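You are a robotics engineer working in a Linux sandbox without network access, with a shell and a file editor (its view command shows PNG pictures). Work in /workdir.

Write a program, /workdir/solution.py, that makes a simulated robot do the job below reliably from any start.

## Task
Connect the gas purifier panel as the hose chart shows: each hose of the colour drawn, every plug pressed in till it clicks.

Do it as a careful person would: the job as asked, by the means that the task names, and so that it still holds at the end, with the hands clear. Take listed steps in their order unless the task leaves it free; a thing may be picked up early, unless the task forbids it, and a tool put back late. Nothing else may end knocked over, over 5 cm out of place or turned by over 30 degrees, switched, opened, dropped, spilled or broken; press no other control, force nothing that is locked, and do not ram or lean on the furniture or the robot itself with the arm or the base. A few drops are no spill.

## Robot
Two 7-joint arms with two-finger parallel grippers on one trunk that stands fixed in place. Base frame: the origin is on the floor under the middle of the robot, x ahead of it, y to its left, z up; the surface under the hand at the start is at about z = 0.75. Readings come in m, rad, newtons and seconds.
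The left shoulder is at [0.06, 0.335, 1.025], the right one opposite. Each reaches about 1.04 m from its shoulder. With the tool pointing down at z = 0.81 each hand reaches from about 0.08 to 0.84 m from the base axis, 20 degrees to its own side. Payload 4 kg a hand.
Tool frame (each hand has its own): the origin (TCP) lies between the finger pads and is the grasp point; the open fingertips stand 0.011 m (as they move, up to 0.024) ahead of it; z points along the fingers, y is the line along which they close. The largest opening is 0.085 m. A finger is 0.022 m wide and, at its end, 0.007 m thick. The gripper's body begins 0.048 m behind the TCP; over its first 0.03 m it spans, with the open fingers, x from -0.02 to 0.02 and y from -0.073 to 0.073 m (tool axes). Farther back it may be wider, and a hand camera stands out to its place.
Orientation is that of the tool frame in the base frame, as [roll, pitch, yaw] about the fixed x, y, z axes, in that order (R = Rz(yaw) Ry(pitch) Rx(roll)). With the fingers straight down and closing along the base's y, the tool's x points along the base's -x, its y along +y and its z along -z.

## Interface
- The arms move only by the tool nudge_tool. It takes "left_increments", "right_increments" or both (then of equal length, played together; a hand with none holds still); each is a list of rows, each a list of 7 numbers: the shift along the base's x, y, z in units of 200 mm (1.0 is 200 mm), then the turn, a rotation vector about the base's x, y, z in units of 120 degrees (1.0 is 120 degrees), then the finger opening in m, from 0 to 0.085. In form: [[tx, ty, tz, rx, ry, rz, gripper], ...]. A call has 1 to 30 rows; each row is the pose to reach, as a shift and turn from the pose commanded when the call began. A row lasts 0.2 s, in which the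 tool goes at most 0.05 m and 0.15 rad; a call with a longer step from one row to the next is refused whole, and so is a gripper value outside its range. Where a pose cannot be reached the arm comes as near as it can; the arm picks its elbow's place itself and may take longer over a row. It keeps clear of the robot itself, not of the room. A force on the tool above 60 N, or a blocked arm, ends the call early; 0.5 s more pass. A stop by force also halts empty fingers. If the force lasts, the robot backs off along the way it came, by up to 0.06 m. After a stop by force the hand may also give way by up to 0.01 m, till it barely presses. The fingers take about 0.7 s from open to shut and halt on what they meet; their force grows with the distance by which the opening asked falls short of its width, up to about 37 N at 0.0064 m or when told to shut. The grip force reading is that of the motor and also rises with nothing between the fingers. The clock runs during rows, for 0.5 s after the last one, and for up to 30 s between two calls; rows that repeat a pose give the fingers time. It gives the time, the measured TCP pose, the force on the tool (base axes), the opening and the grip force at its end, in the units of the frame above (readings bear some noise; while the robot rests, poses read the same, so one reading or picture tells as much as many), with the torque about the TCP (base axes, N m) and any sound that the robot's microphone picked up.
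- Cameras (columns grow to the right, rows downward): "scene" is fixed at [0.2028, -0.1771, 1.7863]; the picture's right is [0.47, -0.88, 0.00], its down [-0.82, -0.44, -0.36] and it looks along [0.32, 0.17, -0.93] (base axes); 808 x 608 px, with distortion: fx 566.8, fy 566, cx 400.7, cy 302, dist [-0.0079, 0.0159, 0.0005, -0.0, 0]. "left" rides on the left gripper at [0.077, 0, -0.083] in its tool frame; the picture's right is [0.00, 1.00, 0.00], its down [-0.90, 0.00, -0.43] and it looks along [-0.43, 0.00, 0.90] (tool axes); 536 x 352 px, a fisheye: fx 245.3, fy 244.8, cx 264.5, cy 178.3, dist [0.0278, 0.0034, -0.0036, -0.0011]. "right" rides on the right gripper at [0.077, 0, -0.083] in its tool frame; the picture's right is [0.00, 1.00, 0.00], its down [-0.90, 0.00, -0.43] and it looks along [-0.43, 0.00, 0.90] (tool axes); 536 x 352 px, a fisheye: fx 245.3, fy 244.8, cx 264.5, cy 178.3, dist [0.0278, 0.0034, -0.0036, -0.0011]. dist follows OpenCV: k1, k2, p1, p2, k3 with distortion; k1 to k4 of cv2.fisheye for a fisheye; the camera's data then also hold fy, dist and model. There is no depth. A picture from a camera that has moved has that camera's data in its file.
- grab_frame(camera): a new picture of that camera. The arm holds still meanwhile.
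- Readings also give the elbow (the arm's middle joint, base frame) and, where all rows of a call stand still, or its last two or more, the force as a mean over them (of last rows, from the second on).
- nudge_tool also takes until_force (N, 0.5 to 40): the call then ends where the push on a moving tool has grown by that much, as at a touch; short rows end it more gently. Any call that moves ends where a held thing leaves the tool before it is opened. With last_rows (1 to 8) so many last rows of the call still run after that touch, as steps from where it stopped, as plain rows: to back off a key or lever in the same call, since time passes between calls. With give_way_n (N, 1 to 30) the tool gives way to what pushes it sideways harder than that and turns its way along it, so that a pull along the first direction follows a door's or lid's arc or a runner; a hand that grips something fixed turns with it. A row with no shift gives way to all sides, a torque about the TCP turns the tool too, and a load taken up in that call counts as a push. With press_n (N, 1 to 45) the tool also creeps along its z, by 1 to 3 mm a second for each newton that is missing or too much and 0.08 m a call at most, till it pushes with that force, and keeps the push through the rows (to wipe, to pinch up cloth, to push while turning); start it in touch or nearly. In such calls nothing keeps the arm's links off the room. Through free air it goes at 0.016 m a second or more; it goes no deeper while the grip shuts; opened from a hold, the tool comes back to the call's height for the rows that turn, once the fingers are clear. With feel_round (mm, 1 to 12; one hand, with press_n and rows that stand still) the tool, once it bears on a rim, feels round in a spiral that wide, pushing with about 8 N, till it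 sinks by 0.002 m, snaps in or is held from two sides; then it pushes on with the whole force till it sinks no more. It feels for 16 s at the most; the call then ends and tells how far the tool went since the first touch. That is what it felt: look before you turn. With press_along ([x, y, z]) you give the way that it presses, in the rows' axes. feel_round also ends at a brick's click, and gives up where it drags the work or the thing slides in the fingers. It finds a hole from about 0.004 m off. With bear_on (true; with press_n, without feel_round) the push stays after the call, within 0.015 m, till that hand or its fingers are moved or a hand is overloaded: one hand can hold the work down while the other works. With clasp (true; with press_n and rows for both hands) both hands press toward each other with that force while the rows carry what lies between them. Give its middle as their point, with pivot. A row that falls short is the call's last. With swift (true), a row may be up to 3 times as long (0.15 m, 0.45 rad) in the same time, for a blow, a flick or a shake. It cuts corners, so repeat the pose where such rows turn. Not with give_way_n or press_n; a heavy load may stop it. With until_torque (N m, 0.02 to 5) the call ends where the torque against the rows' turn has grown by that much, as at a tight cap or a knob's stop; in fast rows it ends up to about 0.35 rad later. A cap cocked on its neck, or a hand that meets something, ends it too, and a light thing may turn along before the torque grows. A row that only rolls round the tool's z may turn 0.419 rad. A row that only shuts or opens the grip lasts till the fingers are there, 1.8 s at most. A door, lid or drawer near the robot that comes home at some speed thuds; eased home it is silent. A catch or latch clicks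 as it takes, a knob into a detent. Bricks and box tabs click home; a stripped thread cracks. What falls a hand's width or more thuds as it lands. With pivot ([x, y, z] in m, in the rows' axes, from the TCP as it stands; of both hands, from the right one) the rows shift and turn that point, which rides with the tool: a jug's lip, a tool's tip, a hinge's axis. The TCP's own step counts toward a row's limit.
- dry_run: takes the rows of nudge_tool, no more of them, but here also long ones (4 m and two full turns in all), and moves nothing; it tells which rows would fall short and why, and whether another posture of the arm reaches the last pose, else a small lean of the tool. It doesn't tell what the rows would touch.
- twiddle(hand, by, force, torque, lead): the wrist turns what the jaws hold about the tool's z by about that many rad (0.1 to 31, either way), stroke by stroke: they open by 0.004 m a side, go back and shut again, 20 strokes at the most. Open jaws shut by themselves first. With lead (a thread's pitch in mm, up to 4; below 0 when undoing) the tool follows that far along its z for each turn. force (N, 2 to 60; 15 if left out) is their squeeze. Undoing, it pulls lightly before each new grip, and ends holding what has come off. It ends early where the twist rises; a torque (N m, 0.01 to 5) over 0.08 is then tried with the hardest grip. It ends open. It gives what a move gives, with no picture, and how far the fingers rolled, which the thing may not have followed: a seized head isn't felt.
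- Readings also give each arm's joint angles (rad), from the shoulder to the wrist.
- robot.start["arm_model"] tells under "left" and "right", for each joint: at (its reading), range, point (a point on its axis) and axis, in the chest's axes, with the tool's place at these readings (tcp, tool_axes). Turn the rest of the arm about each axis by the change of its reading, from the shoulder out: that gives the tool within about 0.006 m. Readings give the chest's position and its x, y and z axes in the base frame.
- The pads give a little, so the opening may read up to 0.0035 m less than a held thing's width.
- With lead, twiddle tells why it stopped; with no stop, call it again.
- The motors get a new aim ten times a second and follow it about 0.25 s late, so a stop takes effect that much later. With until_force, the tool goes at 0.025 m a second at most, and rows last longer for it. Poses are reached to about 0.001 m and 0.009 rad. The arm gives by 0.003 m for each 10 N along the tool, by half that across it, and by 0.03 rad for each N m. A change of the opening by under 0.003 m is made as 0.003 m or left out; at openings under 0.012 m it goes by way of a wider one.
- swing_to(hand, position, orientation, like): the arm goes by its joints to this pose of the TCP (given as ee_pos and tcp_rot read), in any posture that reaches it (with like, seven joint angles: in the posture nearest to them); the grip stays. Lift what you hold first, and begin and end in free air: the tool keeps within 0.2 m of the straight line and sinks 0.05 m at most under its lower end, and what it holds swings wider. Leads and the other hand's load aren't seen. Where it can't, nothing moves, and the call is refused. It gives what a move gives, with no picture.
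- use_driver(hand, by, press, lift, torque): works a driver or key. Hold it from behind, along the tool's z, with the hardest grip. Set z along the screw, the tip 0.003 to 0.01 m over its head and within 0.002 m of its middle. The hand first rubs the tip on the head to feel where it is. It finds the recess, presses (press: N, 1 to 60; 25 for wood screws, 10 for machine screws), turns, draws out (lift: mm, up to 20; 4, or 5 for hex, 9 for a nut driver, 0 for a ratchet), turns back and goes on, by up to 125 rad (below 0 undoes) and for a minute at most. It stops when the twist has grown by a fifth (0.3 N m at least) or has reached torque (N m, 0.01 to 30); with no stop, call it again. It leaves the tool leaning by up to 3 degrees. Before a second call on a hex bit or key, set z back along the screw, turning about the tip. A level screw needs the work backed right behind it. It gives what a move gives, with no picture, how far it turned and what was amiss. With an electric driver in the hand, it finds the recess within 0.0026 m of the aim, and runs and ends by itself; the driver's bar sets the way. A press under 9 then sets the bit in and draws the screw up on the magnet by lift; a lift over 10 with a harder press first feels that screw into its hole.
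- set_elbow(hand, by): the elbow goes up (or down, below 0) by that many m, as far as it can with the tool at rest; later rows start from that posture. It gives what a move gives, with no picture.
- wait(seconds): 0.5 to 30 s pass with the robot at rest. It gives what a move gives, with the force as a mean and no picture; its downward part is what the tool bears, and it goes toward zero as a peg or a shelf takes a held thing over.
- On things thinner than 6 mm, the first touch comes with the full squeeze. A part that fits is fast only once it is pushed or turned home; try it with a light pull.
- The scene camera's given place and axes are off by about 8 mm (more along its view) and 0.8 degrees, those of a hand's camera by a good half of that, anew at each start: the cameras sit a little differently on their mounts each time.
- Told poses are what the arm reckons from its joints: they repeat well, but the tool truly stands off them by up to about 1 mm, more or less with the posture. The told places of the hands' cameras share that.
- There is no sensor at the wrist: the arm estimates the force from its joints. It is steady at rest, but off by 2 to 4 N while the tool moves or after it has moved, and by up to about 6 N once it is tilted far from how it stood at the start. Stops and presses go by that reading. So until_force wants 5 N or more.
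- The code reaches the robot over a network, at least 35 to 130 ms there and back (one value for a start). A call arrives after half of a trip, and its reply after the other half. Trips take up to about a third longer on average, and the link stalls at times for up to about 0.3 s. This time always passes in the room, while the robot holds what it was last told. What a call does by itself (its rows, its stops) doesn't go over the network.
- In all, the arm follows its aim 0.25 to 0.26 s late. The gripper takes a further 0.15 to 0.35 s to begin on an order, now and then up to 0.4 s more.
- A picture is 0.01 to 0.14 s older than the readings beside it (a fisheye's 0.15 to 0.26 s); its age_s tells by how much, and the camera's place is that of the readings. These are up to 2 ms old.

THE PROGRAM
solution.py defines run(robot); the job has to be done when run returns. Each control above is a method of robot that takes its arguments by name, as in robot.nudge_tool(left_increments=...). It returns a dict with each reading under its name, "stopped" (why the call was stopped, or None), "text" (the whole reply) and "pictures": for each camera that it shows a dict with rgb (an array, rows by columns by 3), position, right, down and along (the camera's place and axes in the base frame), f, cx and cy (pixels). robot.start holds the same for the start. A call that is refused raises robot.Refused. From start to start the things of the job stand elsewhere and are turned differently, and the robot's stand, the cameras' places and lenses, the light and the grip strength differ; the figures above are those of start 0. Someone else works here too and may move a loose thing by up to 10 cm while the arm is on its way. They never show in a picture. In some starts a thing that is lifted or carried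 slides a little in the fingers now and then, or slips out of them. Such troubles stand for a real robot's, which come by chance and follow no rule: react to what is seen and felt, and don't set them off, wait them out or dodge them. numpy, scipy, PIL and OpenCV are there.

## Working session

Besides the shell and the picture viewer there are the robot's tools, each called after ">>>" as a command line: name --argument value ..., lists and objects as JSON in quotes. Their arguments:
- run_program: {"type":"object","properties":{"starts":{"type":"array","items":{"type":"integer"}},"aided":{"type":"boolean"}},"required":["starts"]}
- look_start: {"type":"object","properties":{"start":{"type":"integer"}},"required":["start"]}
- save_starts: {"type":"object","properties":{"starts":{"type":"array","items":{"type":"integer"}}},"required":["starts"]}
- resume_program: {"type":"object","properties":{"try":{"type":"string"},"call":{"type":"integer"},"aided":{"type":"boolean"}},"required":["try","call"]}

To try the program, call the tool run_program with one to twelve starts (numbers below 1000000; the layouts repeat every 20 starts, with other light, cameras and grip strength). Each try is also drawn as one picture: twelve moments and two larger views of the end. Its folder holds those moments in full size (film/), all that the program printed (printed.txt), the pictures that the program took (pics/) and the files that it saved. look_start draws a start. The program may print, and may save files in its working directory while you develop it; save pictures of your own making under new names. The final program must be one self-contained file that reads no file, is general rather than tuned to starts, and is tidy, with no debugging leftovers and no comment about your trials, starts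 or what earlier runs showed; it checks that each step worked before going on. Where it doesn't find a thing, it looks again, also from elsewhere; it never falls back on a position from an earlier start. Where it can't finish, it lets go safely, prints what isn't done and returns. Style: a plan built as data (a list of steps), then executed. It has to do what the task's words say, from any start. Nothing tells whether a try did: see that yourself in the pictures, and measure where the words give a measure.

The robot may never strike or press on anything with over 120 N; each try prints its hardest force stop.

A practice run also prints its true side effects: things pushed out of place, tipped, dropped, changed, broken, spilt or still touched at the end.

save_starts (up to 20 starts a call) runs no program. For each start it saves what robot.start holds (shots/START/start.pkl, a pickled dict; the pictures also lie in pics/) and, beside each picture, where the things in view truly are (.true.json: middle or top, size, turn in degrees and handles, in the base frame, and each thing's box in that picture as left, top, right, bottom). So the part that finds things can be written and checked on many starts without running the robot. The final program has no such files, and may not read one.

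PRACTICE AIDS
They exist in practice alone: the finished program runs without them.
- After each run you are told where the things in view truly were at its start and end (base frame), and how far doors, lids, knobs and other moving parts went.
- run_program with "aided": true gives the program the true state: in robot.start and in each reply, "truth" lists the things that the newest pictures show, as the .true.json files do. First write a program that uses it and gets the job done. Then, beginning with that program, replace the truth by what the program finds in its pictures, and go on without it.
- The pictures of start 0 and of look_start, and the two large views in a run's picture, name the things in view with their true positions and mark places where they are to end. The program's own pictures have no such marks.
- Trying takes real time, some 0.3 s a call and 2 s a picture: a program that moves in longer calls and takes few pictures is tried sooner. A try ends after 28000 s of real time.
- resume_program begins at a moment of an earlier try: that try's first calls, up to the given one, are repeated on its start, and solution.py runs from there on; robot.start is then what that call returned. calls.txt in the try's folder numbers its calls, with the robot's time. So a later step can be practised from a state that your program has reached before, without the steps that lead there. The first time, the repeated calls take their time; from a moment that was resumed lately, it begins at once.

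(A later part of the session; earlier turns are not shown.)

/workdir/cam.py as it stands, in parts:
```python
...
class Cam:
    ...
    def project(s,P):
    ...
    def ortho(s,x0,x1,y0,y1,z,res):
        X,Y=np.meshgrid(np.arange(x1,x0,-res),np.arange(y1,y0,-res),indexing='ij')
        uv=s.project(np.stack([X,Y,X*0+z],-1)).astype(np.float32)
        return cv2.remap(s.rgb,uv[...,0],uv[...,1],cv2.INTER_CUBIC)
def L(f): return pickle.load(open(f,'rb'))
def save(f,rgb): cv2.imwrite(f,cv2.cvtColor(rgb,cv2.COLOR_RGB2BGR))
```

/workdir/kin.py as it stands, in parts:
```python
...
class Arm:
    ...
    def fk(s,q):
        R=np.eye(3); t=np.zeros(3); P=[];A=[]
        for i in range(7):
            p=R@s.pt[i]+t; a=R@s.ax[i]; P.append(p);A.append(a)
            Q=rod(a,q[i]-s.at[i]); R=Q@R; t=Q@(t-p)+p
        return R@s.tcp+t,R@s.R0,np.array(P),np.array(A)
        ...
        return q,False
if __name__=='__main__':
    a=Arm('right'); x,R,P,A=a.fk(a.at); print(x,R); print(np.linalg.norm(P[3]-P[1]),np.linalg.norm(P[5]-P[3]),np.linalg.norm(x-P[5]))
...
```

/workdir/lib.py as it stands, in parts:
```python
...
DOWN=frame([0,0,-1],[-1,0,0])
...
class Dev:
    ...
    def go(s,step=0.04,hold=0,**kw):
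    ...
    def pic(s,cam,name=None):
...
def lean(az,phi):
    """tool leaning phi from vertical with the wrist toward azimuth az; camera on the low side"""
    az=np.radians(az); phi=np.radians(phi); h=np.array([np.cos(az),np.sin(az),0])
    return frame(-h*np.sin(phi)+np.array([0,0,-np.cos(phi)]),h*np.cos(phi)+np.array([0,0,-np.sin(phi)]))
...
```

View /workdir/v/m.png

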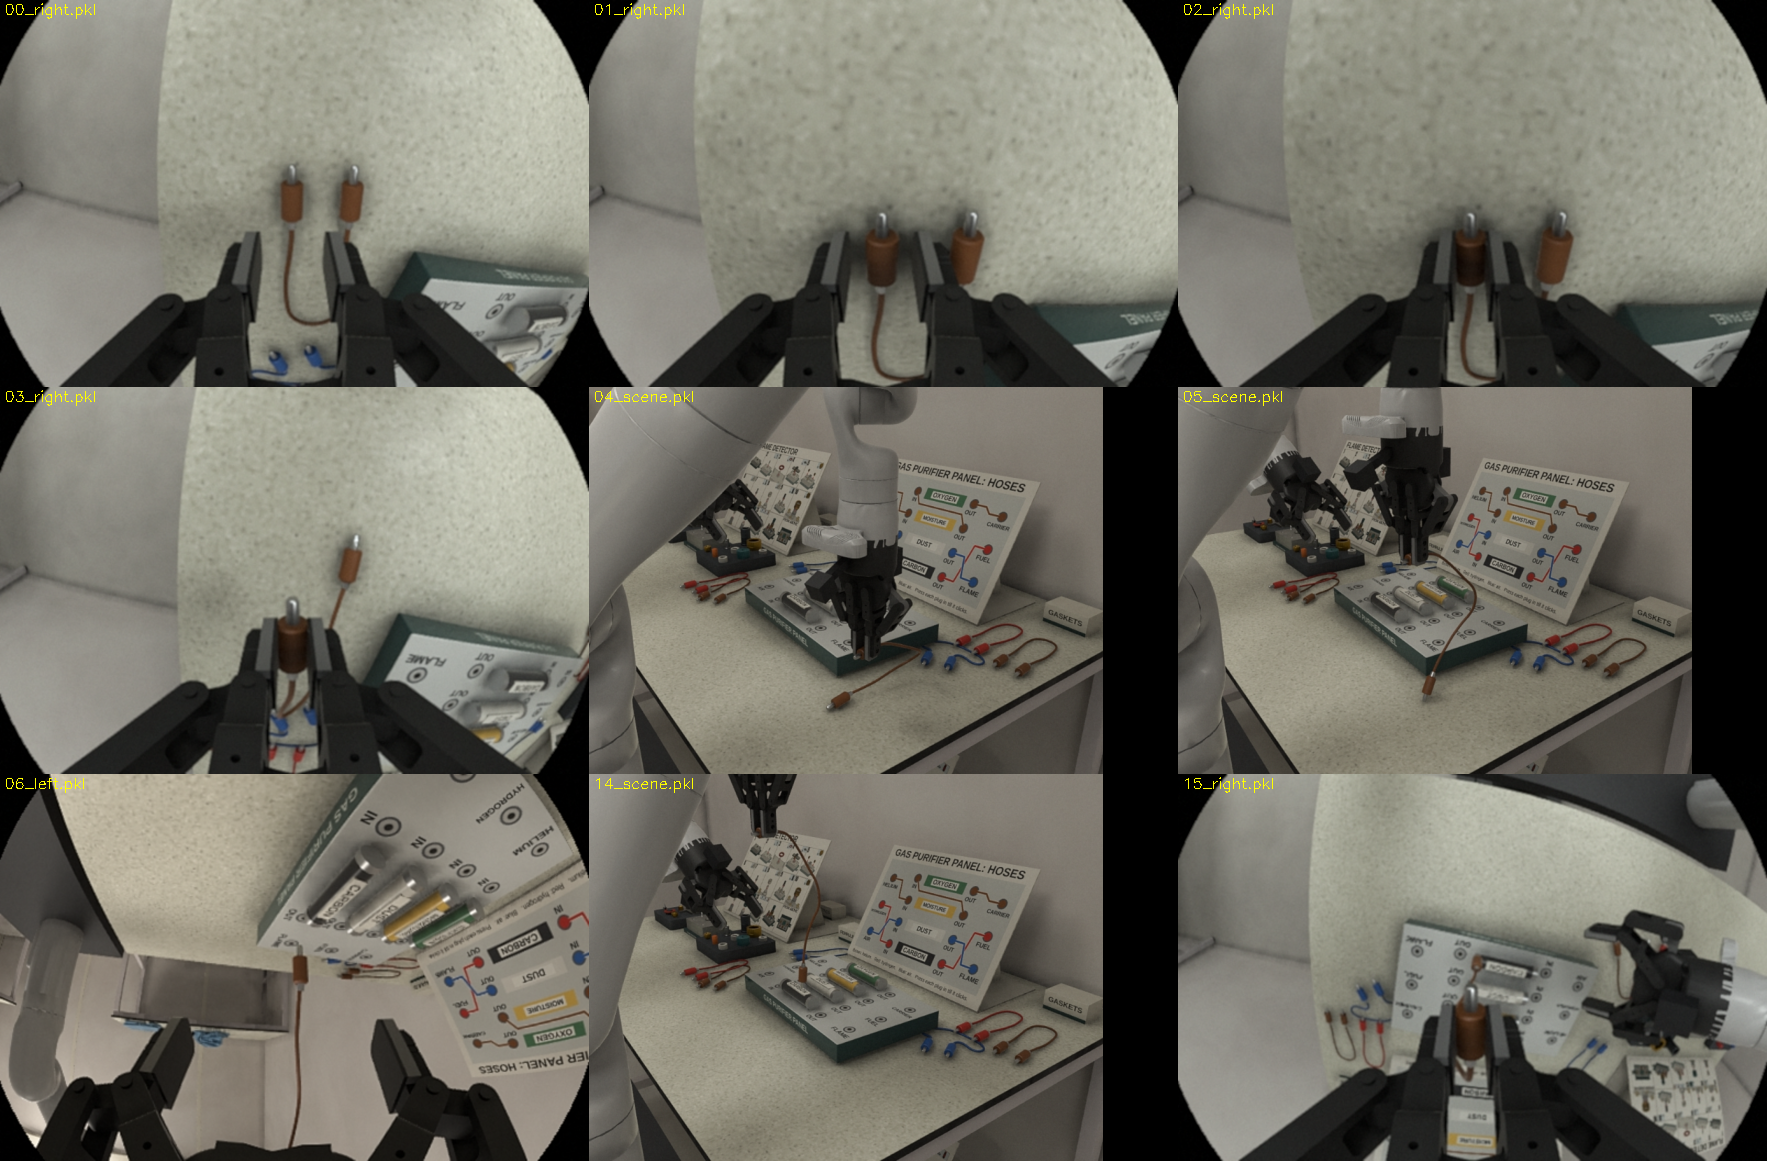

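```bash
cd /workdir; cat > exp.py <<'E'
def run(robot):
    d=Dev(robot)
    C=np.array([0.56,0.03,0.79])
    for h,sg in (('right',-1),('left',1)):
        o='left' if h=='right' else 'right'
        d.go(**{o:([0.40,-sg*0.42,1.02],DOWN)})
        for off,R in (([0.03,0,0.15],DOWN),([0.0,sg*0.06,0.10],lean(180,20)),([0.0,sg*0.02,0.12],lean(sg*130,25)),([0.0,sg*0.04,0.10],lean(sg*90,30)),([0.03,sg*0.10,0.08],lean(sg*90,10)),([0.0,sg*0.02,0.05],lean(sg*90,45)),([-0.03,sg*0.0,0.06],lean(180,35)),([0.03,sg*0.0,0.08],lean(180,0))):
            d.go(**{h:(C+off,R)},hold=3); d.pic(h)
        d.go(**{h:([0.40,sg*0.42,1.02],DOWN)})
    d.pic('scene')
E
cat lib.py exp.py > solution.py
```

```text
(no output)
```

>>> run_program --starts '[6]'

```text
start 6: the program ran to its end; ended at 48 s after 37 calls; force stops 0; side effects: none; picture: runs/005_start6/film.png
truly, at the start (base frame, m): brown gas hose middle [0.471, 0.266, 0.753]; brown hose plug middle [0.39, 0.238, 0.757], turned -59.0 degrees; brown hose plug middle [0.412, 0.204, 0.757], turned -58.0 degrees; brown gas hose middle [0.487, -0.267, 0.753]; brown hose plug middle [0.402, -0.263, 0.757], turned -79.0 degrees; brown hose plug middle [0.409, -0.303, 0.757], turned -79.0 degrees; brown gas hose middle [0.769, -0.331, 0.753]; brown hose plug middle [0.684, -0.322, 0.757], turned -82.0 degrees; brown hose plug middle [0.689, -0.362, 0.757], turned -83.0 degrees; red gas hose middle [0.477, 0.311, 0.755]; red hose plug middle [0.39, 0.323, 0.757], turned -85.0 degrees; red hose plug middle [0.4, 0.278, 0.758], turned -81.0 degrees; red gas hose middle [0.772, -0.254, 0.753]; red hose plug middle [0.688, -0.237, 0.757], turned -88.0 degrees; red hose plug middle [0.69, -0.277, 0.757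], turned -88.0 degrees; blue gas hose middle [0.733, 0.247, 0.753]
truly, at the end (base frame, m): brown gas hose middle [0.471, 0.266, 0.753]; brown hose plug middle [0.39, 0.238, 0.757], turned -59.0 degrees; brown hose plug middle [0.412, 0.204, 0.757], turned -58.0 degrees; brown gas hose middle [0.487, -0.267, 0.753]; brown hose plug middle [0.402, -0.263, 0.757], turned -79.0 degrees; brown hose plug middle [0.409, -0.303, 0.757], turned -79.0 degrees; brown gas hose middle [0.769, -0.331, 0.753]; brown hose plug middle [0.684, -0.322, 0.757], turned -82.0 degrees; brown hose plug middle [0.689, -0.362, 0.757], turned -83.0 degrees; red gas hose middle [0.477, 0.311, 0.755]; red hose plug middle [0.39, 0.323, 0.757], turned -85.0 degrees; red hose plug middle [0.4, 0.278, 0.758], turned -81.0 degrees; red gas hose middle [0.772, -0.254, 0.753]; red hose plug middle [0.688, -0.237, 0.757], turned -88.0 degrees; red hose plug middle [0.69, -0.277, 0.757], turned -88.0 degrees; blue gas hose middle [0.733, 0.247, 0.753]
ne pics=[]
pic 04_right 1.1 
   >> ['right hand out of reach, approached as far as the arm can: row 1 (row 1: joint 7 at its end (1 is at the shoulder); short by 0.02 m and 0.14 rad)']
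right t=14.7 real=1.4 err=[ -0.2 -12.1  57.5] rot=[-16.6   2.8 -15.4] F=[2.6, 0.9, -0.7] w=0.0853 gf=0.1 stop=None pics=[]
pic 05_right 1.1 
right t=18.1 real=5.2 err=[-0.1 -0.3  0.7] rot=[-0.2 -0.1 -0.1] F=[-0.1, 0.0, 0.7] w=0.0853 gf=0.0 stop=None pics=[]
pic 06_right 1.9 
right t=20.5 real=3.6 err=[-0.2 -0.7  0.2] rot=[-0.1  0.1 -0.1] F=[-0.3, -0.3, -0.3] w=0.0853 gf=0.1 stop=None pics=[]
pic 07_right 1.2 
right t=24.6 real=6.6 err=[0.8 0.4 0.1] rot=[-0.2  0.  -0.1] F=[0.3, 0.8, 0.4] w=0.0853 gf=0.0 stop=None pics=[]
right t=26.2 real=1.9 err=[ 0.  -0.5  0.1] rot=[-0.2  0.  -0.1] F=[0.2, 0.3, 0.3] w=0.0853 gf=0.1 stop=None pics=[]
left t=29.8 real=3.6 err=[-0.3 -0.2 -0. ] rot=[-0.  -0.1  0. ] F=[0.1, -0.3, -0.3] w=0.0853 gf=0.1 stop=None pics=[]
pic 08_left 1.7 
left t=31.8 real=3.1 err=[0.  0.1 0.3] rot=[ 0.  -0.1  0.1] F=[0.3, -1.9, -0.4] w=0.0853 gf=0.0 stop=None pics=[]
pic 09_left 1.2 
left t=34.6 real=4.3 err=[ 0.7  0.3 -0.2] rot=[-0.  -0.1 -0.1] F=[-0.9, -2.1, -0.8] w=0.0853 gf=0.1 stop=None pics=[]
pic 10_left 1.4 
   >> ['left hand out of reach, approached as far as the arm can: row 4 (row 4: joint 7 at its end (1 is at the shoulder); short by 0.003 m and 0.087 rad)']
left t=36.6 real=3.6 err=[-0.3 -8.9  8.5] rot=[ 2.1  0.9 18.2] F=[-1.0, -1.9, -1.2] w=0.0853 gf=0.0 stop=None pics=[]
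pic 11_left 1.9 
   >> ['left hand out of reach, approached as far as the arm can: row 1 (row 1: joint 7 at its end (1 is at the shoulder); short by 0.019 m and 0.105 rad)']
left t=37.6 real=1.5 err=[-30.  -68.3  28.6] rot=[-17.7  -2.3  18.2] F=[-0.8, -3.1, 0.1] w=0.0853 gf=0.2 stop=None pics=[]
pic 12_left 1.1 
   >> ['left hand out of reach, approached as far as the arm can: row 1 (row 1: joint 7 at its end (1 is at the shoulder); short by 0.014 m and 0.105 rad)']
left t=38.5 real=1.6 err=[ 0.3 11.8 57.6] rot=[17.   3.1 17.6] F=[-0.5, -3.1, -0.6] w=0.0853 gf=0.0 stop=None pics=[]
pic 13_left 1.2 
left t=41.9 real=5.5 err=[0.2 0.2 0.4] rot=[-0.2 -0.  -0.1] F=[-0.9, -2.2, 0.6] w=0.0853 gf=0.1 stop=None pics=[]
pic 14_left 1.9 
left t=44.2 real=3.7 err=[-0.1 -0.1 -0.4] rot=[-0. -0.  0.] F=[0.4, 0.1, -0.1] w=0.0853 gf=0.0 stop=None pics=[]
pic 15_left 1.2 
left t=48.2 real=6.5 err=[ 0.8 -0.3 -0.8] rot=[-0. -0.  0.] F=[0.0, -2.0, 0.6] w=0.0853 gf=0.0 stop=None pics=[]
pic 16_scene 2.2
```

```bash
cd /workdir; cat > geo.py <<'E'
from cam import *
import glob,copy
from scipy.optimize import least_squares
LAY=np.array([(66,150),(0,150),(-66,150)]+[(a,78) for a in(78,26,-26,-78)]+[(a,-78) for a in(78,26,-26,-78)]+[(66,-150),(0,-150),(-66,-150)])/1000
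def ring(res,n):
    r=np.hypot(*np.mgrid[-n:n+1,-n:n+1])*res
    t=1-np.clip((0.0035-r)/res+.5,0,1)-0.75*np.clip((0.0013-abs(r-0.009))/res+.5,0,1)
    return cv2.GaussianBlur(t.astype(np.float32),(0,0),0.0006/res)
def patch(c,P,res,n):
    g=np.mgrid[-n:n+1,-n:n+1]*res
    uv=c.project(np.stack([P[0]+g[0],P[1]+g[1],g[0]*0+P[2]],-1)).astype(np.float32)
    return cv2.remap(c.rgb.astype(np.float32).mean(2),uv[...,0],uv[...,1],cv2.INTER_CUBIC)
def find(c,P,rad=0.012,res=0.0004):
    T=ring(res,29); m=int(rad/res); I=patch(c,P,res,29+m)
    s=cv2.matchTemplate(I,T,cv2.TM_CCOEFF_NORMED); i,j=np.unravel_index(s.argmax(),s.shape)
    if min(i,j)==0 or max(i,j)==2*m: return None,0
    sub=lambda a,b,c:0.5*(a-c)/(a-2*b+c)
    Q=P+np.array([i-m+sub(*s[i-1:i+2,j]),j-m+sub(*s[i,j-1:j+2]),0])*res
    return c.project(Q),s[i,j]
def place(x,lay=LAY):
    c,s=np.cos(x[3]),np.sin(x[3]); return np.c_[x[0]+c*lay[:,0]-s*lay[:,1],x[1]+s*lay[:,0]+c*lay[:,1],np.full(len(lay),x[2])]
def coarse(c,z=0.79,res=0.001):
    X,Y=np.meshgrid(np.arange(0.3,0.9,res),np.arange(-0.4,0.45,res),indexing='ij')
    uv=c.project(np.stack([X,Y,X*0+z],-1)).astype(np.float32)
    I=cv2.remap(c.rgb.astype(np.float32).mean(2),uv[...,0],uv[...,1],cv2.INTER_LINEAR)
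    s=np.pad(cv2.matchTemplate(I+np.random.randn(*I.shape).astype(np.float32),ring(res,12),cv2.TM_CCOEFF_NORMED),12)
    s=cv2.dilate(np.clip(s,0,1)**2,np.ones((9,9)))[::2,::2]
    best=(0,)
    for a in np.radians(np.arange(-30,31,1.5)):
        o=np.round(place([0,0,0,a])[:,:2]/res/2).astype(int)
        t=sum(np.roll(s,(-i,-j),(0,1)) for i,j in o); i,j=np.unravel_index(t.argmax(),t.shape)
        if t[i,j]>best[0]: best=(t[i,j],[X[2*i,2*j],Y[2*i,2*j],z,a])
    return best
def adj(c,x):
    c2=copy.copy(c); c2.pos=c.pos+c.R@x[:3]; c2.R=c.R@Rot.from_rotvec(x[3:6]).as_matrix(); return c2
if __name__=='__main__':
    fs=sorted(glob.glob('runs/005_start6/*t.pkl')); cs=[Cam(L(f)) for f in fs]; hs=[int('left' in f) for f in fs]
    sc,x=coarse(cs[0]); print(sc,x)
    v=np.r_[x,np.zeros(12),np.zeros(28)]
    for it in range(4):
        obs=[]
        for i,c in enumerate(cs):
            c2=adj(c,v[4+6*hs[i]:])
            for k,P in enumerate(place(v,LAY+v[16:].reshape(14,2))):
                uv,s=find(c2,P,0.014 if it==0 else 0.005)
                if s>0.75: obs.append((i,k,uv,s))
        def res(v):
            P=place(v,LAY+v[16:].reshape(14,2)); U=[adj(c,v[4+6*h:]).project(P) for c,h in zip(cs,hs)]
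            return np.r_[np.concatenate([U[i][k]-uv for i,k,uv,s in obs])/0.3,v[4:16]/np.tile([.004]*3+[.008]*3,2),v[16:]/0.002]
        r=least_squares(res,v,loss='soft_l1',x_scale=0.001); v=r.x
        e=r.fun[:2*len(obs)].reshape(-1,2)*0.3
        print(len(obs),np.median([o[3] for o in obs]),e.std(0),v[:4].round(4),(v[4:16]*1000).round(1))
    print(((LAY+v[16:].reshape(14,2))*1000).round(1).tolist())
    for i in range(len(cs)):
        m=np.array([o[0]==i for o in obs]); print(fs[i],m.sum(),e[m].mean(0).round(2),e[m].std(0).round(2))
    pickle.dump(v,open('cal6.pkl','wb'))
    c=adj(cs[7],v[4:]); res_=0.0003
    A,B=np.meshgrid(np.arange(0.13,-0.13,-res_),np.arange(0.21,-0.21,-res_),indexing='ij')
    uv=c.project(place(v,np.c_[A.ravel(),B.ravel()])).reshape(*A.shape,2).astype(np.float32)
    save('v/o.png',cv2.remap(c.rgb,uv[...,0],uv[...,1],cv2.INTER_CUBIC))
E
python3 geo.py
```

```text
11.369455 [np.float64(0.5540000000000003), np.float64(-0.021999999999999686), 0.79, np.float64(-0.05235987755982989)]
138 0.93059826 [0.35085327 0.27715326] [ 0.5548 -0.0216  0.7904 -0.0401] [-1.1 -2.5  1.9 -6.1  4.5 -3.7  5.5 -0.4 -2.6 -3.5 -5.5 -1.2]
138 0.9396877 [0.35432044 0.27767622] [ 0.5548 -0.0216  0.7904 -0.0401] [-1.1 -2.5  1.9 -6.1  4.5 -3.6  5.4 -0.4 -2.6 -3.5 -5.5 -1.2]
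138 0.93989396 [0.35402706 0.27756836] [ 0.5548 -0.0216  0.7904 -0.0401] [-1.1 -2.5  1.9 -6.1  4.5 -3.6  5.5 -0.4 -2.6 -3.5 -5.5 -1.2]
138 0.9398232 [0.35440168 0.27759086] [ 0.5548 -0.0216  0.7904 -0.0401] [-1.1 -2.5  1.9 -6.1  4.5 -3.6  5.5 -0.4 -2.6 -3.5 -5.5 -1.2]
[[66.1, 149.6], [0.0, 149.5], [-66.0, 149.6], [77.9, 77.6], [25.9, 77.7], [-26.0, 77.6], [-77.9, 77.6], [77.7, -77.8], [25.9, -77.7], [-26.1, -77.6], [-77.6, -78.0], [65.8, -149.6], [-0.0, -149.4], [-65.7, -149.3]]
runs/005_start6/00_right.pkl 14 [-0.28  0.34] [0.28 0.22]
runs/005_start6/01_right.pkl 13 [-0.13  0.11] [0.14 0.16]
runs/005_start6/02_right.pkl 9 [-0.02 -0.25] [0.13 0.08]
runs/005_start6/03_right.pkl 3 [ 1.27 -0.04] [0.06 0.19]
runs/005_start6/04_right.pkl 3 [ 0.47 -0.04] [0.07 0.04]
runs/005_start6/05_right.pkl 3 [ 0.5  -0.02] [0.06 0.05]
runs/005_start6/06_right.pkl 9 [-0.08 -0.03] [0.46 0.1 ]
runs/005_start6/07_right.pkl 12 [ 0.15 -0.14] [0.19 0.1 ]
runs/005_start6/08_left.pkl 14 [ 0.05 -0.03] [0.22 0.11]
runs/005_start6/09_left.pkl 10 [0.04 0.26] [0.17 0.11]
runs/005_start6/10_left.pkl 9 [-0.07  0.02] [0.09 0.11]
runs/005_start6/11_left.pkl 6 [-0.18 -0.25] [0.06 0.11]
runs/005_start6/12_left.pkl 6 [ 0.49 -0.5 ] [0.22 0.18]
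runs/005_start6/13_left.pkl 6 [-0.07  0.03] [0.35 0.26]
runs/005_start6/14_left.pkl 9 [-0.28  0.5 ] [0.31 0.15]
runs/005_start6/15_left.pkl 12 [ 0.07 -0.15] [0.12 0.16]
```

View /workdir/v/o.png

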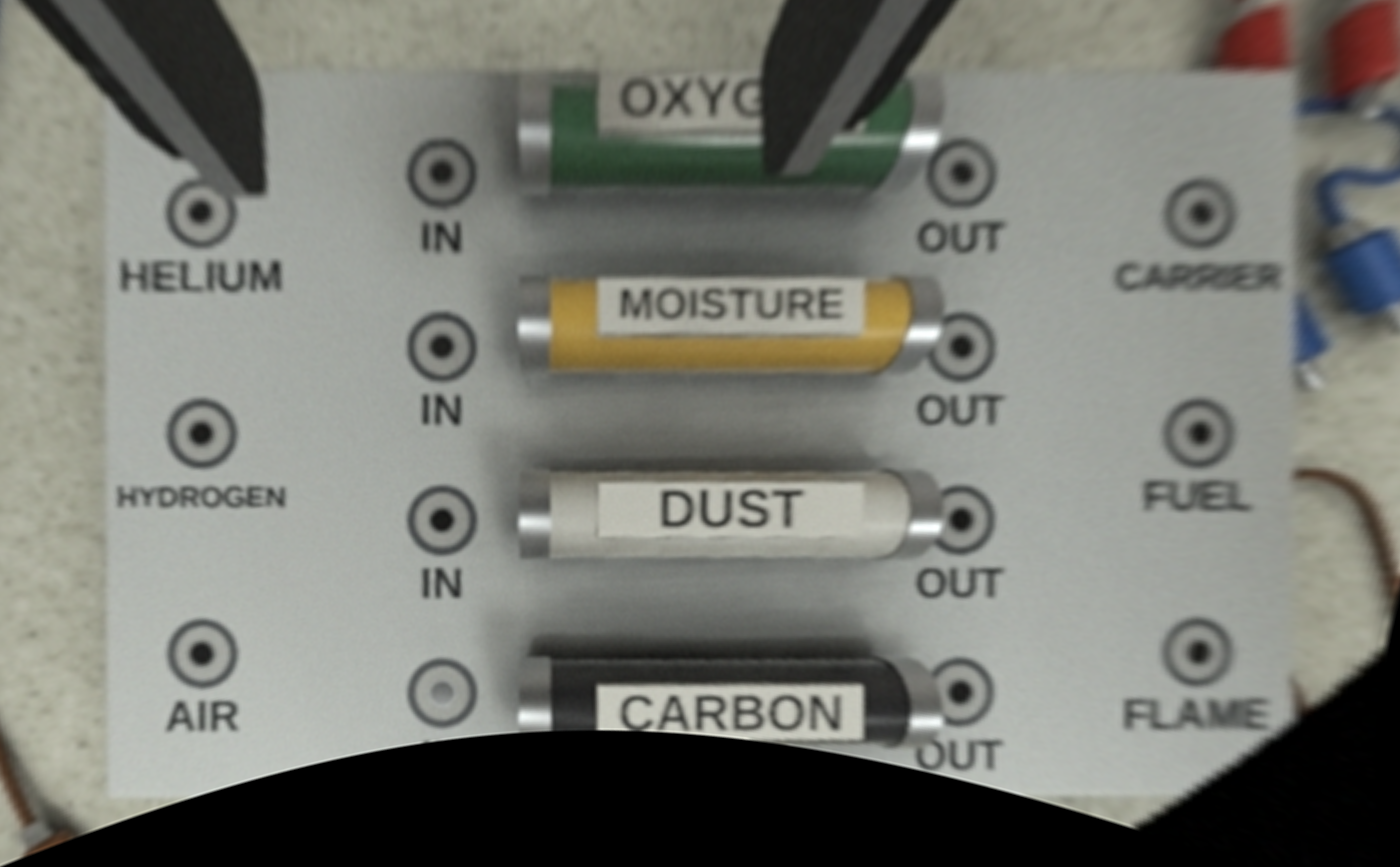

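```bash
cd /workdir; cat > sw.py <<'E'
import glob,sys
from cam import *
def swivel(h,st):
    S=np.array([0.06,0.335 if h=='left' else -0.335,1.025]); R=Rot.from_euler('xyz',st[h+'_tcp_rot']).as_matrix()
    W=np.array(st[h+'_ee_pos'])-0.3095*R[:,2]; n=(W-S)/np.linalg.norm(W-S); e=np.array(st[h+'_elbow'])-S
    up=np.array([0,0,1])-n*n[2]; up/=np.linalg.norm(up); side=np.cross(up,n)*(1 if h=='left' else -1)
    return np.degrees(np.arctan2(e@side,e@up))
if __name__=='__main__':
  for f in sorted(glob.glob(sys.argv[1]+'/*t.pkl')):
    st=L(f)['state']; h='left' if 'left' in f else 'right'
    print(f[-12:],st[h+'_ee_pos'],st[h+'_joint angles'],st[h+'_elbow'],round(swivel(h,st)))
E
python3 sw.py runs/005_start6; python3 sw.py runs/004_start6 | head -7; python3 sw.py runs/003_start0;  grep '>>' runs/005_start6/printed.txt; python3 -c "
from sw import *
for s in range(20):
    st=L(f'shots/{s}/start.pkl'); print(s,[round(swivel(h,st)) for h in ('left','right')],st['left_joint angles'][6],st['right_joint angles'][6])"
```

```text
00_right.pkl [0.5902, 0.0292, 0.9398] [0.305, 1.061, -1.023, 0.773, 0.841, 1.602, 2.194] [0.41, -0.2278, 1.235] 53
01_right.pkl [0.5598, -0.0302, 0.8901] [0.117, 0.834, -0.956, 1.569, 1.115, 1.049, 1.716] [0.367, -0.302, 1.311] 40
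02_right.pkl [0.5604, 0.0099, 0.9097] [-0.124, 0.946, -1.239, 1.609, 1.145, 0.888, 2.627] [0.394, -0.3808, 1.276] 54
03_right.pkl [0.5596, -0.0019, 0.8974] [-0.178, 1.578, -2.019, 1.567, 1.613, 1.529, 3.061] [0.4721, -0.4191, 1.028] 112
04_right.pkl [0.5598, -0.0021, 0.8976] [-0.18, 1.576, -2.019, 1.567, 1.613, 1.529, 3.06] [0.4708, -0.419, 1.0281] 112
05_right.pkl [0.5598, -0.0021, 0.8975] [-0.18, 1.576, -2.019, 1.567, 1.613, 1.529, 3.06] [0.4708, -0.419, 1.0281] 112
06_right.pkl [0.5299, 0.0297, 0.8507] [0.194, 1.395, -1.58, 1.751, 1.97, 1.765, 1.25] [0.468, -0.262, 1.1051] 84
07_right.pkl [0.5898, 0.0293, 0.8702] [0.232, 1.41, -1.754, 0.901, 1.557, 1.815, 1.99] [0.4659, -0.2471, 1.0981] 97
/08_left.pkl [0.5897, 0.0298, 0.94] [0.206, 0.923, -0.81, 0.972, 0.621, 1.454, 2.29] [0.3871, 0.269, 1.282] 39
/09_left.pkl [0.56, 0.0901, 0.8903] [0.084, 0.681, -0.735, 1.698, 0.942, 0.829, 1.868] [0.321, 0.3149, 1.355] 27
/10_left.pkl [0.5607, 0.0503, 0.9098] [-0.243, 0.822, -1.119, 1.71, 0.965, 0.728, 2.805] [0.3531, 0.4119, 1.3149] 45
/11_left.pkl [0.5597, 0.0611, 0.8985] [-0.354, 1.482, -1.899, 1.653, 1.48, 1.403, 3.061] [0.448, 0.4881, 1.0681] 102
/12_left.pkl [0.56, 0.0617, 0.8986] [-0.328, 1.541, -1.979, 1.651, 1.539, 1.491, 3.054] [0.453, 0.4791, 1.043] 108
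/13_left.pkl [0.5603, 0.0618, 0.8976] [-0.283, 1.625, -2.096, 1.651, 1.62, 1.614, 3.061] [0.46, 0.462, 1.008] 117
/14_left.pkl [0.5302, 0.0302, 0.8504] [0.051, 1.398, -1.614, 1.909, 1.969, 1.773, 1.236] [0.474, 0.321, 1.103] 86
/15_left.pkl [0.5899, 0.0299, 0.8696] [0.07, 1.377, -1.691, 1.079, 1.456, 1.766, 1.97] [0.4721, 0.314, 1.112] 92
00_right.pkl [0.409, -0.3029, 0.8369] [-0.705, 0.806, -1.21, 2.094, 0.962, 0.97, 2.283] [0.282, -0.5318, 1.32] 46
01_right.pkl [0.4087, -0.3035, 0.7768] [-0.614, 0.899, -1.052, 2.147, 1.143, 0.845, 2.15] [0.321, -0.525, 1.291] 44
02_right.pkl [0.4087, -0.3036, 0.7769] [-0.614, 0.899, -1.052, 2.147, 1.143, 0.846, 2.149] [0.321, -0.525, 1.291] 44
03_right.pkl [0.4087, -0.3034, 0.8769] [-0.766, 0.749, -1.306, 2.046, 0.857, 1.058, 2.365] [0.2559, -0.5329, 1.3368] 46
/06_left.pkl [0.4001, 0.0504, 0.9501] [-0.654, 0.634, -1.314, 2.288, 0.904, 0.091, 3.079] [0.248, 0.487, 1.3682] 40
/07_left.pkl [0.4001, 0.0504, 0.95] [-0.654, 0.634, -1.314, 2.288, 0.904, 0.091, 3.079] [0.248, 0.487, 1.3682] 40
/08_left.pkl [0.4001, 0.0504, 0.9501] [-0.654, 0.634, -1.314, 2.288, 0.904, 0.091, 3.079] [0.248, 0.487, 1.3682] 40
00_right.pkl [0.6001, 0.0199, 0.9297] [0.29, 1.08, -1.025, 0.77, 0.855, 1.595, 2.215] [0.4162, -0.2331, 1.2281] 54
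02_right.pkl [0.5503, 0.0198, 0.9] [0.429, 1.316, -1.035, 0.243, 0.712, 2.037, 2.414] [0.4319, -0.1687, 1.136] 61
03_right.pkl [0.5795, -0.0599, 0.83] [0.209, 1.347, -1.019, 0.517, 0.71, 1.855, 2.468] [0.462, -0.2529, 1.1239] 58
04_right.pkl [0.5795, -0.0004, 0.8335] [0.438, 1.438, -0.97, 0.103, 0.724, 2.016, 2.559] [0.441, -0.1612, 1.085] 65
05_right.pkl [0.5006, -0.3098, 0.8537] [-0.635, 0.908, -1.187, 1.778, 0.929, 1.145, 2.276] [0.3177, -0.5319, 1.2889] 50
06_right.pkl [0.4204, -0.3305, 0.7828] [-0.703, 0.909, -1.079, 2.112, 1.124, 0.878, 2.068] [0.3048, -0.549, 1.288] 45
07_right.pkl [0.4195, -0.3302, 0.7722] [-0.695, 0.929, -1.054, 2.117, 1.152, 0.857, 2.054] [0.3111, -0.5501, 1.281] 45
   >> ['right hand out of reach, approached as far as the arm can: row 5 (row 5: joint 7 at its end (1 is at the shoulder); short by 0.006 m and 0.157 rad)']
   >> ['right hand out of reach, approached as far as the arm can: row 1 (row 1: joint 7 at its end (1 is at the shoulder); short by 0.026 m and 0.14 rad)']
   >> ['right hand out of reach, approached as far as the arm can: row 1 (row 1: joint 7 at its end (1 is at the shoulder); short by 0.02 m and 0.14 rad)']
   >> ['left hand out of reach, approached as far as the arm can: row 4 (row 4: joint 7 at its end (1 is at the shoulder); short by 0.003 m and 0.087 rad)']
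   >> ['left hand out of reach, approached as far as the arm can: row 1 (row 1: joint 7 at its end (1 is at the shoulder); short by 0.019 m and 0.105 rad)']
   >> ['left hand out of reach, approached as far as the arm can: row 1 (row 1: joint 7 at its end (1 is at the shoulder); short by 0.014 m and 0.105 rad)']
0 [18, 46] 2.457 2.335
1 [11, 41] 2.499 2.436
2 [11, 46] 2.494 2.447
3 [14, 63] 2.494 2.423
4 [18, 43] 2.416 2.487
5 [12, 39] 2.505 2.428
6 [9, 46] 2.571 2.409
7 [12, 46] 2.527 2.421
8 [21, 1] 2.473 -2.316
9 [23, 28] 2.634 2.491
10 [11, 51] 2.494 2.349
11 [22, 49] 2.496 2.412
12 [12, 36] 2.48 2.475
13 [16, 31] 2.424 2.433
14 [11, 15] 2.503 2.585
15 [12, 29] 2.463 2.409
16 [11, 57] 2.442 2.388
17 [29, 23] 2.468 2.56
18 [19, 39] 2.62 2.45
19 [12, 36] 2.648 2.447
```

```bash
cd /workdir; cat > kin2.py <<'E'
from kin import *
from lib import lean,DOWN,yaw,frame,rotv
def wrap(a): return (a+np.pi)%(2*np.pi)-np.pi
def iks(a,h,p,R,psi,q):
    sg=1 if h=='left' else -1
    S=a.pt[1]; W=p-0.3095*R[:,2]; d=np.linalg.norm(W-S); n=(W-S)/d
    if d>0.732: return None
    up=np.array([0,0,1])-n*n[2]; up/=np.linalg.norm(up); side=np.cross(up,n)*sg
    t=(0.4208**2-0.3145**2+d*d)/(2*d); r=np.sqrt(0.4208**2-t*t)
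    E=S+n*t+r*(up*np.cos(psi)+side*np.sin(psi)); m=-up*np.sin(psi)+side*np.cos(psi)
    q=np.array(q,float)
    for _ in range(100):
        x,Q,P,A=a.fk(q); e=np.r_[p-x,0.3*Rot.from_matrix(R@Q.T).as_rotvec(),m@(E-P[3])]
        if np.linalg.norm(e)<2e-4:
            q=wrap(q)
            if q[5]<0: q[4]=wrap(q[4]+np.pi); q[5]*=-1; q[6]=wrap(q[6]+np.pi)
            return q
        J=np.vstack([np.cross(A,x-P).T,0.3*A.T,np.r_[np.cross(A[:3],P[3]-P[:3])@m,0,0,0,0]])
        dq=J.T@np.linalg.solve(J@J.T+1e-5*np.eye(7),e); q+=dq*min(1,0.4/np.abs(dq).max())
if __name__=='__main__':
    a=Arm('left'); np.set_printoptions(precision=2,suppress=True,linewidth=200)
    q0=[0,0.9,-1,1.6,1,0.9,2]
    for p in ([0.38,0,0.88],[0.38,0.06,1.06],[0.5,0.2,0.81],[0.55,0.3,0.81],[0.68,0.25,0.81],[0.6,0.1,0.81],[0.7,-0.12,0.81],[0.5,-0.12,0.81]):
        for psi in (30,50,70,90):
            s=''
            for az in (105,120,135,150,180,210):
                q=iks(a,'left',np.array(p),lean(az,30),np.radians(psi),q0)
                s+=f' az{az}:'+('--' if q is None else f'{q[4]:5.2f} {q[5]:4.2f} {q[6]:5.2f}')+' |'
            print(p,psi,s, None if q is None else q[:4])
E
python3 kin2.py
```

```text
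[0.38, 0, 0.88] 30  az105: 0.80 0.24  3.06 | az120: 1.47 0.33  2.08 | az135: 1.61 0.51  1.60 | az150: 1.56 0.71  1.32 | az180: 1.31 1.02  0.96 | az210: 1.07 1.27  0.70 | [ 0.65  0.73 -0.78  1.78]
[0.38, 0, 0.88] 50  az105: 1.32 0.54  2.60 | az120: 1.58 0.67  2.03 | az135: 1.66 0.86  1.62 | az150: 1.63 1.05  1.32 | az180: 1.46 1.35  0.88 | az210: 1.26 1.55  0.57 | [ 0.48  0.93 -1.16  1.77]
[0.38, 0, 0.88] 70  az105: 1.48 0.87  2.50 | az120: 1.65 1.01  2.03 | az135: 1.70 1.20  1.65 | az150: 1.69 1.39  1.34 | az180: 1.57 1.68  0.86 | az210: 1.43 1.85  0.50 | [ 0.42  1.16 -1.46  1.77]
[0.38, 0, 0.88] 90  az105: 1.58 1.21  2.47 | az120: 1.70 1.36  2.06 | az135: 1.76 1.55  1.69 | az150: 1.76 1.73  1.38 | az180: 1.69 2.01  0.86 | az210: 1.58 2.16  0.46 | [ 0.44  1.38 -1.72  1.77]
[0.38, 0.06, 1.06] 30  az105: 0.13 0.81 -2.59 | az120: 0.37 0.75 -3.10 | az135: 0.64 0.80  2.63 | az150: 0.84 0.94  2.15 | az180: 0.95 1.28  1.48 | az210: 0.89 1.57  1.05 | [ 0.29  0.45 -1.15  1.65]
[0.38, 0.06, 1.06] 50  az105: 0.54 0.90 -2.99 | az120: 0.76 0.92  2.81 | az135: 0.95 1.03  2.33 | az150: 1.07 1.20  1.92 | az180: 1.13 1.55  1.31 | az210: 1.07 1.81  0.88 | [ 0.21  0.67 -1.49  1.65]
[0.38, 0.06, 1.06] 70  az105: 0.85 1.10  2.99 | az120: 1.01 1.16  2.55 | az135: 1.15 1.30  2.14 | az150: 1.23 1.49  1.77 | az180: 1.26 1.84  1.18 | az210: 1.21 2.07  0.74 | [ 0.24  0.88 -1.75  1.65]
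[0.38, 0.06, 1.06] 90  az105: 1.06 1.35  2.78 | az120: 1.19 1.44  2.39 | az135: 1.28 1.60  2.01 | az150: 1.34 1.80  1.66 | az180: 1.37 2.14  1.08 | az210: 1.34 2.34  0.62 | [ 0.32  1.09 -1.98  1.65]
[0.5, 0.2, 0.81] 30  az105: 0.00 0.35 -1.81 | az120: 0.40 0.14 -2.47 | az135: 2.02 0.17  1.91 | az150: 2.21 0.38  1.39 | az180: 1.92 0.73  0.96 | az210: 1.51 0.97  0.72 | [ 0.07  0.78 -0.76  2.09]
[0.5, 0.2, 0.81] 50  az105: 0.83 0.49 -2.57 | az120: 1.32 0.42  2.97 | az135: 1.78 0.50  2.22 | az150: 1.97 0.69  1.71 | az180: 1.88 1.06  1.09 | az210: 1.62 1.31  0.71 | [-0.11  0.99 -1.12  2.09]
[0.5, 0.2, 0.81] 70  az105: 1.20 0.76 -2.88 | az120: 1.51 0.75  2.86 | az135: 1.77 0.84  2.32 | az150: 1.92 1.02  1.86 | az180: 1.90 1.40  1.19 | az210: 1.72 1.64  0.74 | [-0.18  1.24 -1.39  2.08]
[0.5, 0.2, 0.81] 90  az105: 1.40 1.08 -3.00 | az120: 1.61 1.08  2.84 | az135: 1.80 1.18  2.39 | az150: 1.92 1.35  1.98 | az180: 1.95 1.73  1.30 | az210: 1.83 1.98  0.79 | [-0.19  1.49 -1.64  2.08]
[0.55, 0.3, 0.81] 30  az105:-0.03 0.60 -1.60 | az120: 0.02 0.37 -1.88 | az135: 0.43 0.17 -2.55 | az150: 1.77 0.18  2.11 | az180: 1.99 0.57  1.23 | az210: 1.64 0.86  0.91 | [-0.23  0.79 -0.76  2.09]
[0.55, 0.3, 0.81] 50  az105: 0.55 0.68 -2.10 | az120: 0.81 0.51 -2.59 | az135: 1.28 0.44  2.98 | az150: 1.72 0.52  2.26 | az180: 1.92 0.89  1.41 | az210: 1.72 1.20  0.95 | [-0.41  1.   -1.11  2.08]
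[0.55, 0.3, 0.81] 70  az105: 0.96 0.88 -2.42 | az120: 1.20 0.78 -2.88 | az135: 1.49 0.76  2.86 | az150: 1.75 0.85  2.33 | az180: 1.93 1.21  1.54 | az210: 1.81 1.53  1.01 | [-0.48  1.24 -1.39  2.08]
[0.55, 0.3, 0.81] 90  az105: 1.23 1.15 -2.59 | az120: 1.41 1.08 -3.00 | az135: 1.62 1.09  2.84 | az150: 1.81 1.19  2.40 | az180: 1.98 1.54  1.65 | az210: 1.93 1.85  1.09 | [-0.49  1.49 -1.64  2.08]
[0.68, 0.25, 0.81] 30  az105:-0.01 0.81 -1.72 | az120: 0.06 0.58 -2.03 | az135: 0.30 0.38 -2.51 | az150: 0.87 0.30  2.93 | az180: 1.51 0.55  1.73 | az210: 1.38 0.88  1.30 | [-0.07  0.93 -0.65  1.6 ]
[0.68, 0.25, 0.81] 50  az105: 0.46 0.86 -2.04 | az120: 0.64 0.67 -2.46 | az135: 0.97 0.55 -3.03 | az150: 1.36 0.57  2.61 | az180: 1.69 0.85  1.73 | az210: 1.61 1.17  1.27 | [-0.23  1.09 -1.02  1.59]
[0.68, 0.25, 0.81] 70  az105: 0.86 1.01 -2.28 | az120: 1.06 0.87 -2.71 | az135: 1.33 0.81  3.06 | az150: 1.59 0.86  2.56 | az180: 1.84 1.15  1.79 | az210: 1.81 1.45  1.31 | [-0.31  1.29 -1.33  1.59]
[0.68, 0.25, 0.81] 90  az105: 1.18 1.21 -2.43 | az120: 1.36 1.11 -2.83 | az135: 1.57 1.09  3.01 | az150: 1.76 1.15  2.59 | az180: 1.99 1.43  1.89 | az210: 2.02 1.72  1.40 | [-0.32  1.5  -1.61  1.59]
[0.6, 0.1, 0.81] 30  az105: 0.07 0.49 -2.04 | az120: 0.39 0.30 -2.61 | az135: 1.14 0.25  2.65 | az150: 1.59 0.38  1.91 | az180: 1.57 0.73  1.33 | az210: 1.31 1.04  1.05 | [ 0.27  0.93 -0.65  1.6 ]
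[0.6, 0.1, 0.81] 50  az105: 0.72 0.60 -2.56 | az120: 1.10 0.51  3.10 | az135: 1.50 0.56  2.44 | az150: 1.71 0.70  1.95 | az180: 1.72 1.04  1.35 | az210: 1.54 1.32  1.00 | [ 0.11  1.09 -1.02  1.6 ]
[0.6, 0.1, 0.81] 70  az105: 1.13 0.83 -2.83 | az120: 1.41 0.80  2.94 | az135: 1.66 0.87  2.43 | az150: 1.81 1.01  2.02 | az180: 1.86 1.34  1.42 | az210: 1.74 1.60  1.02 | [ 0.03  1.29 -1.33  1.59]
[0.6, 0.1, 0.81] 90  az105: 1.40 1.10 -2.94 | az120: 1.61 1.10  2.90 | az135: 1.80 1.18  2.48 | az150: 1.93 1.32  2.11 | az180: 2.01 1.64  1.52 | az210: 1.96 1.88  1.09 | [ 0.01  1.5  -1.61  1.59]
[0.7, -0.12, 0.81] 30  az105: 0.13 0.83 -2.32 | az120: 0.35 0.65 -2.76 | az135: 0.66 0.59  2.98 | az150: 0.92 0.65  2.48 | az180: 1.07 0.97  1.88 | az210:-- | None
[0.7, -0.12, 0.81] 50  az105: 0.58 0.88 -2.52 | az120: 0.84 0.75 -3.01 | az135: 1.11 0.75  2.77 | az150: 1.31 0.83  2.34 | az180: 1.42 1.13  1.82 | az210:-- | None
[0.7, -0.12, 0.81] 70  az105: 0.98 0.99 -2.66 | az120: 1.23 0.91  3.14 | az135: 1.46 0.94  2.69 | az150: 1.62 1.04  2.31 | az180: 1.73 1.30  1.81 | az210:-- | None
[0.7, -0.12, 0.81] 90  az105: 1.34 1.13 -2.74 | az120: 1.56 1.10  3.09 | az135: 1.75 1.14  2.69 | az150: 1.89 1.24  2.34 | az180: 2.03 1.46  1.86 | az210:-- | None
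[0.5, -0.12, 0.81] 30  az105: 0.56 0.32 -2.92 | az120: 1.17 0.33  2.48 | az135: 1.46 0.47  1.91 | az150: 1.49 0.64  1.59 | az180: 1.31 0.97  1.24 | az210: 1.09 1.29  1.02 | [ 0.78  1.07 -0.58  1.17]
[0.5, -0.12, 0.81] 50  az105: 1.17 0.55  2.91 | az120: 1.50 0.62  2.32 | az135: 1.66 0.77  1.89 | az150: 1.68 0.94  1.59 | az180: 1.56 1.24  1.19 | az210: 1.38 1.50  0.94 | [ 0.66  1.19 -0.94  1.16]
[0.5, -0.12, 0.81] 70  az105: 1.47 0.83  2.79 | az120: 1.69 0.92  2.32 | az135: 1.81 1.07  1.95 | az150: 1.84 1.23  1.65 | az180: 1.78 1.51  1.22 | az210: 1.66 1.72  0.92 | [ 0.59  1.34 -1.28  1.16]
[0.5, -0.12, 0.81] 90  az105: 1.68 1.11  2.78 | az120: 1.85 1.21  2.38 | az135: 1.96 1.36  2.04 | az150: 2.01 1.51  1.75 | az180: 2.01 1.77  1.30 | az210: 1.95 1.94  0.97 | [ 0.58  1.51 -1.6   1.16]
```

```bash
cd /workdir; python3 -c "
from cam import *
from geo import adj
v=L('cal6.pkl')
c=adj(Cam(L('runs/004_start6/01_right.pkl')),v[4:])
a=c.ortho(0.37,0.46,-0.33,-0.24,0.7575,0.00012)
c=adj(Cam(L('runs/004_start6/00_right.pkl')),v[4:])
b=c.ortho(0.37,0.46,-0.33,-0.24,0.7575,0.00012)
p=L('runs/004_start6/16_left.pkl')['rgb'][120:245,210:335]
p=cv2.resize(p,(a.shape[1],a.shape[0]),interpolation=cv2.INTER_CUBIC)
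save('v/a.png',np.hstack([a,b,p]))
"
```

```text
(no output)
```

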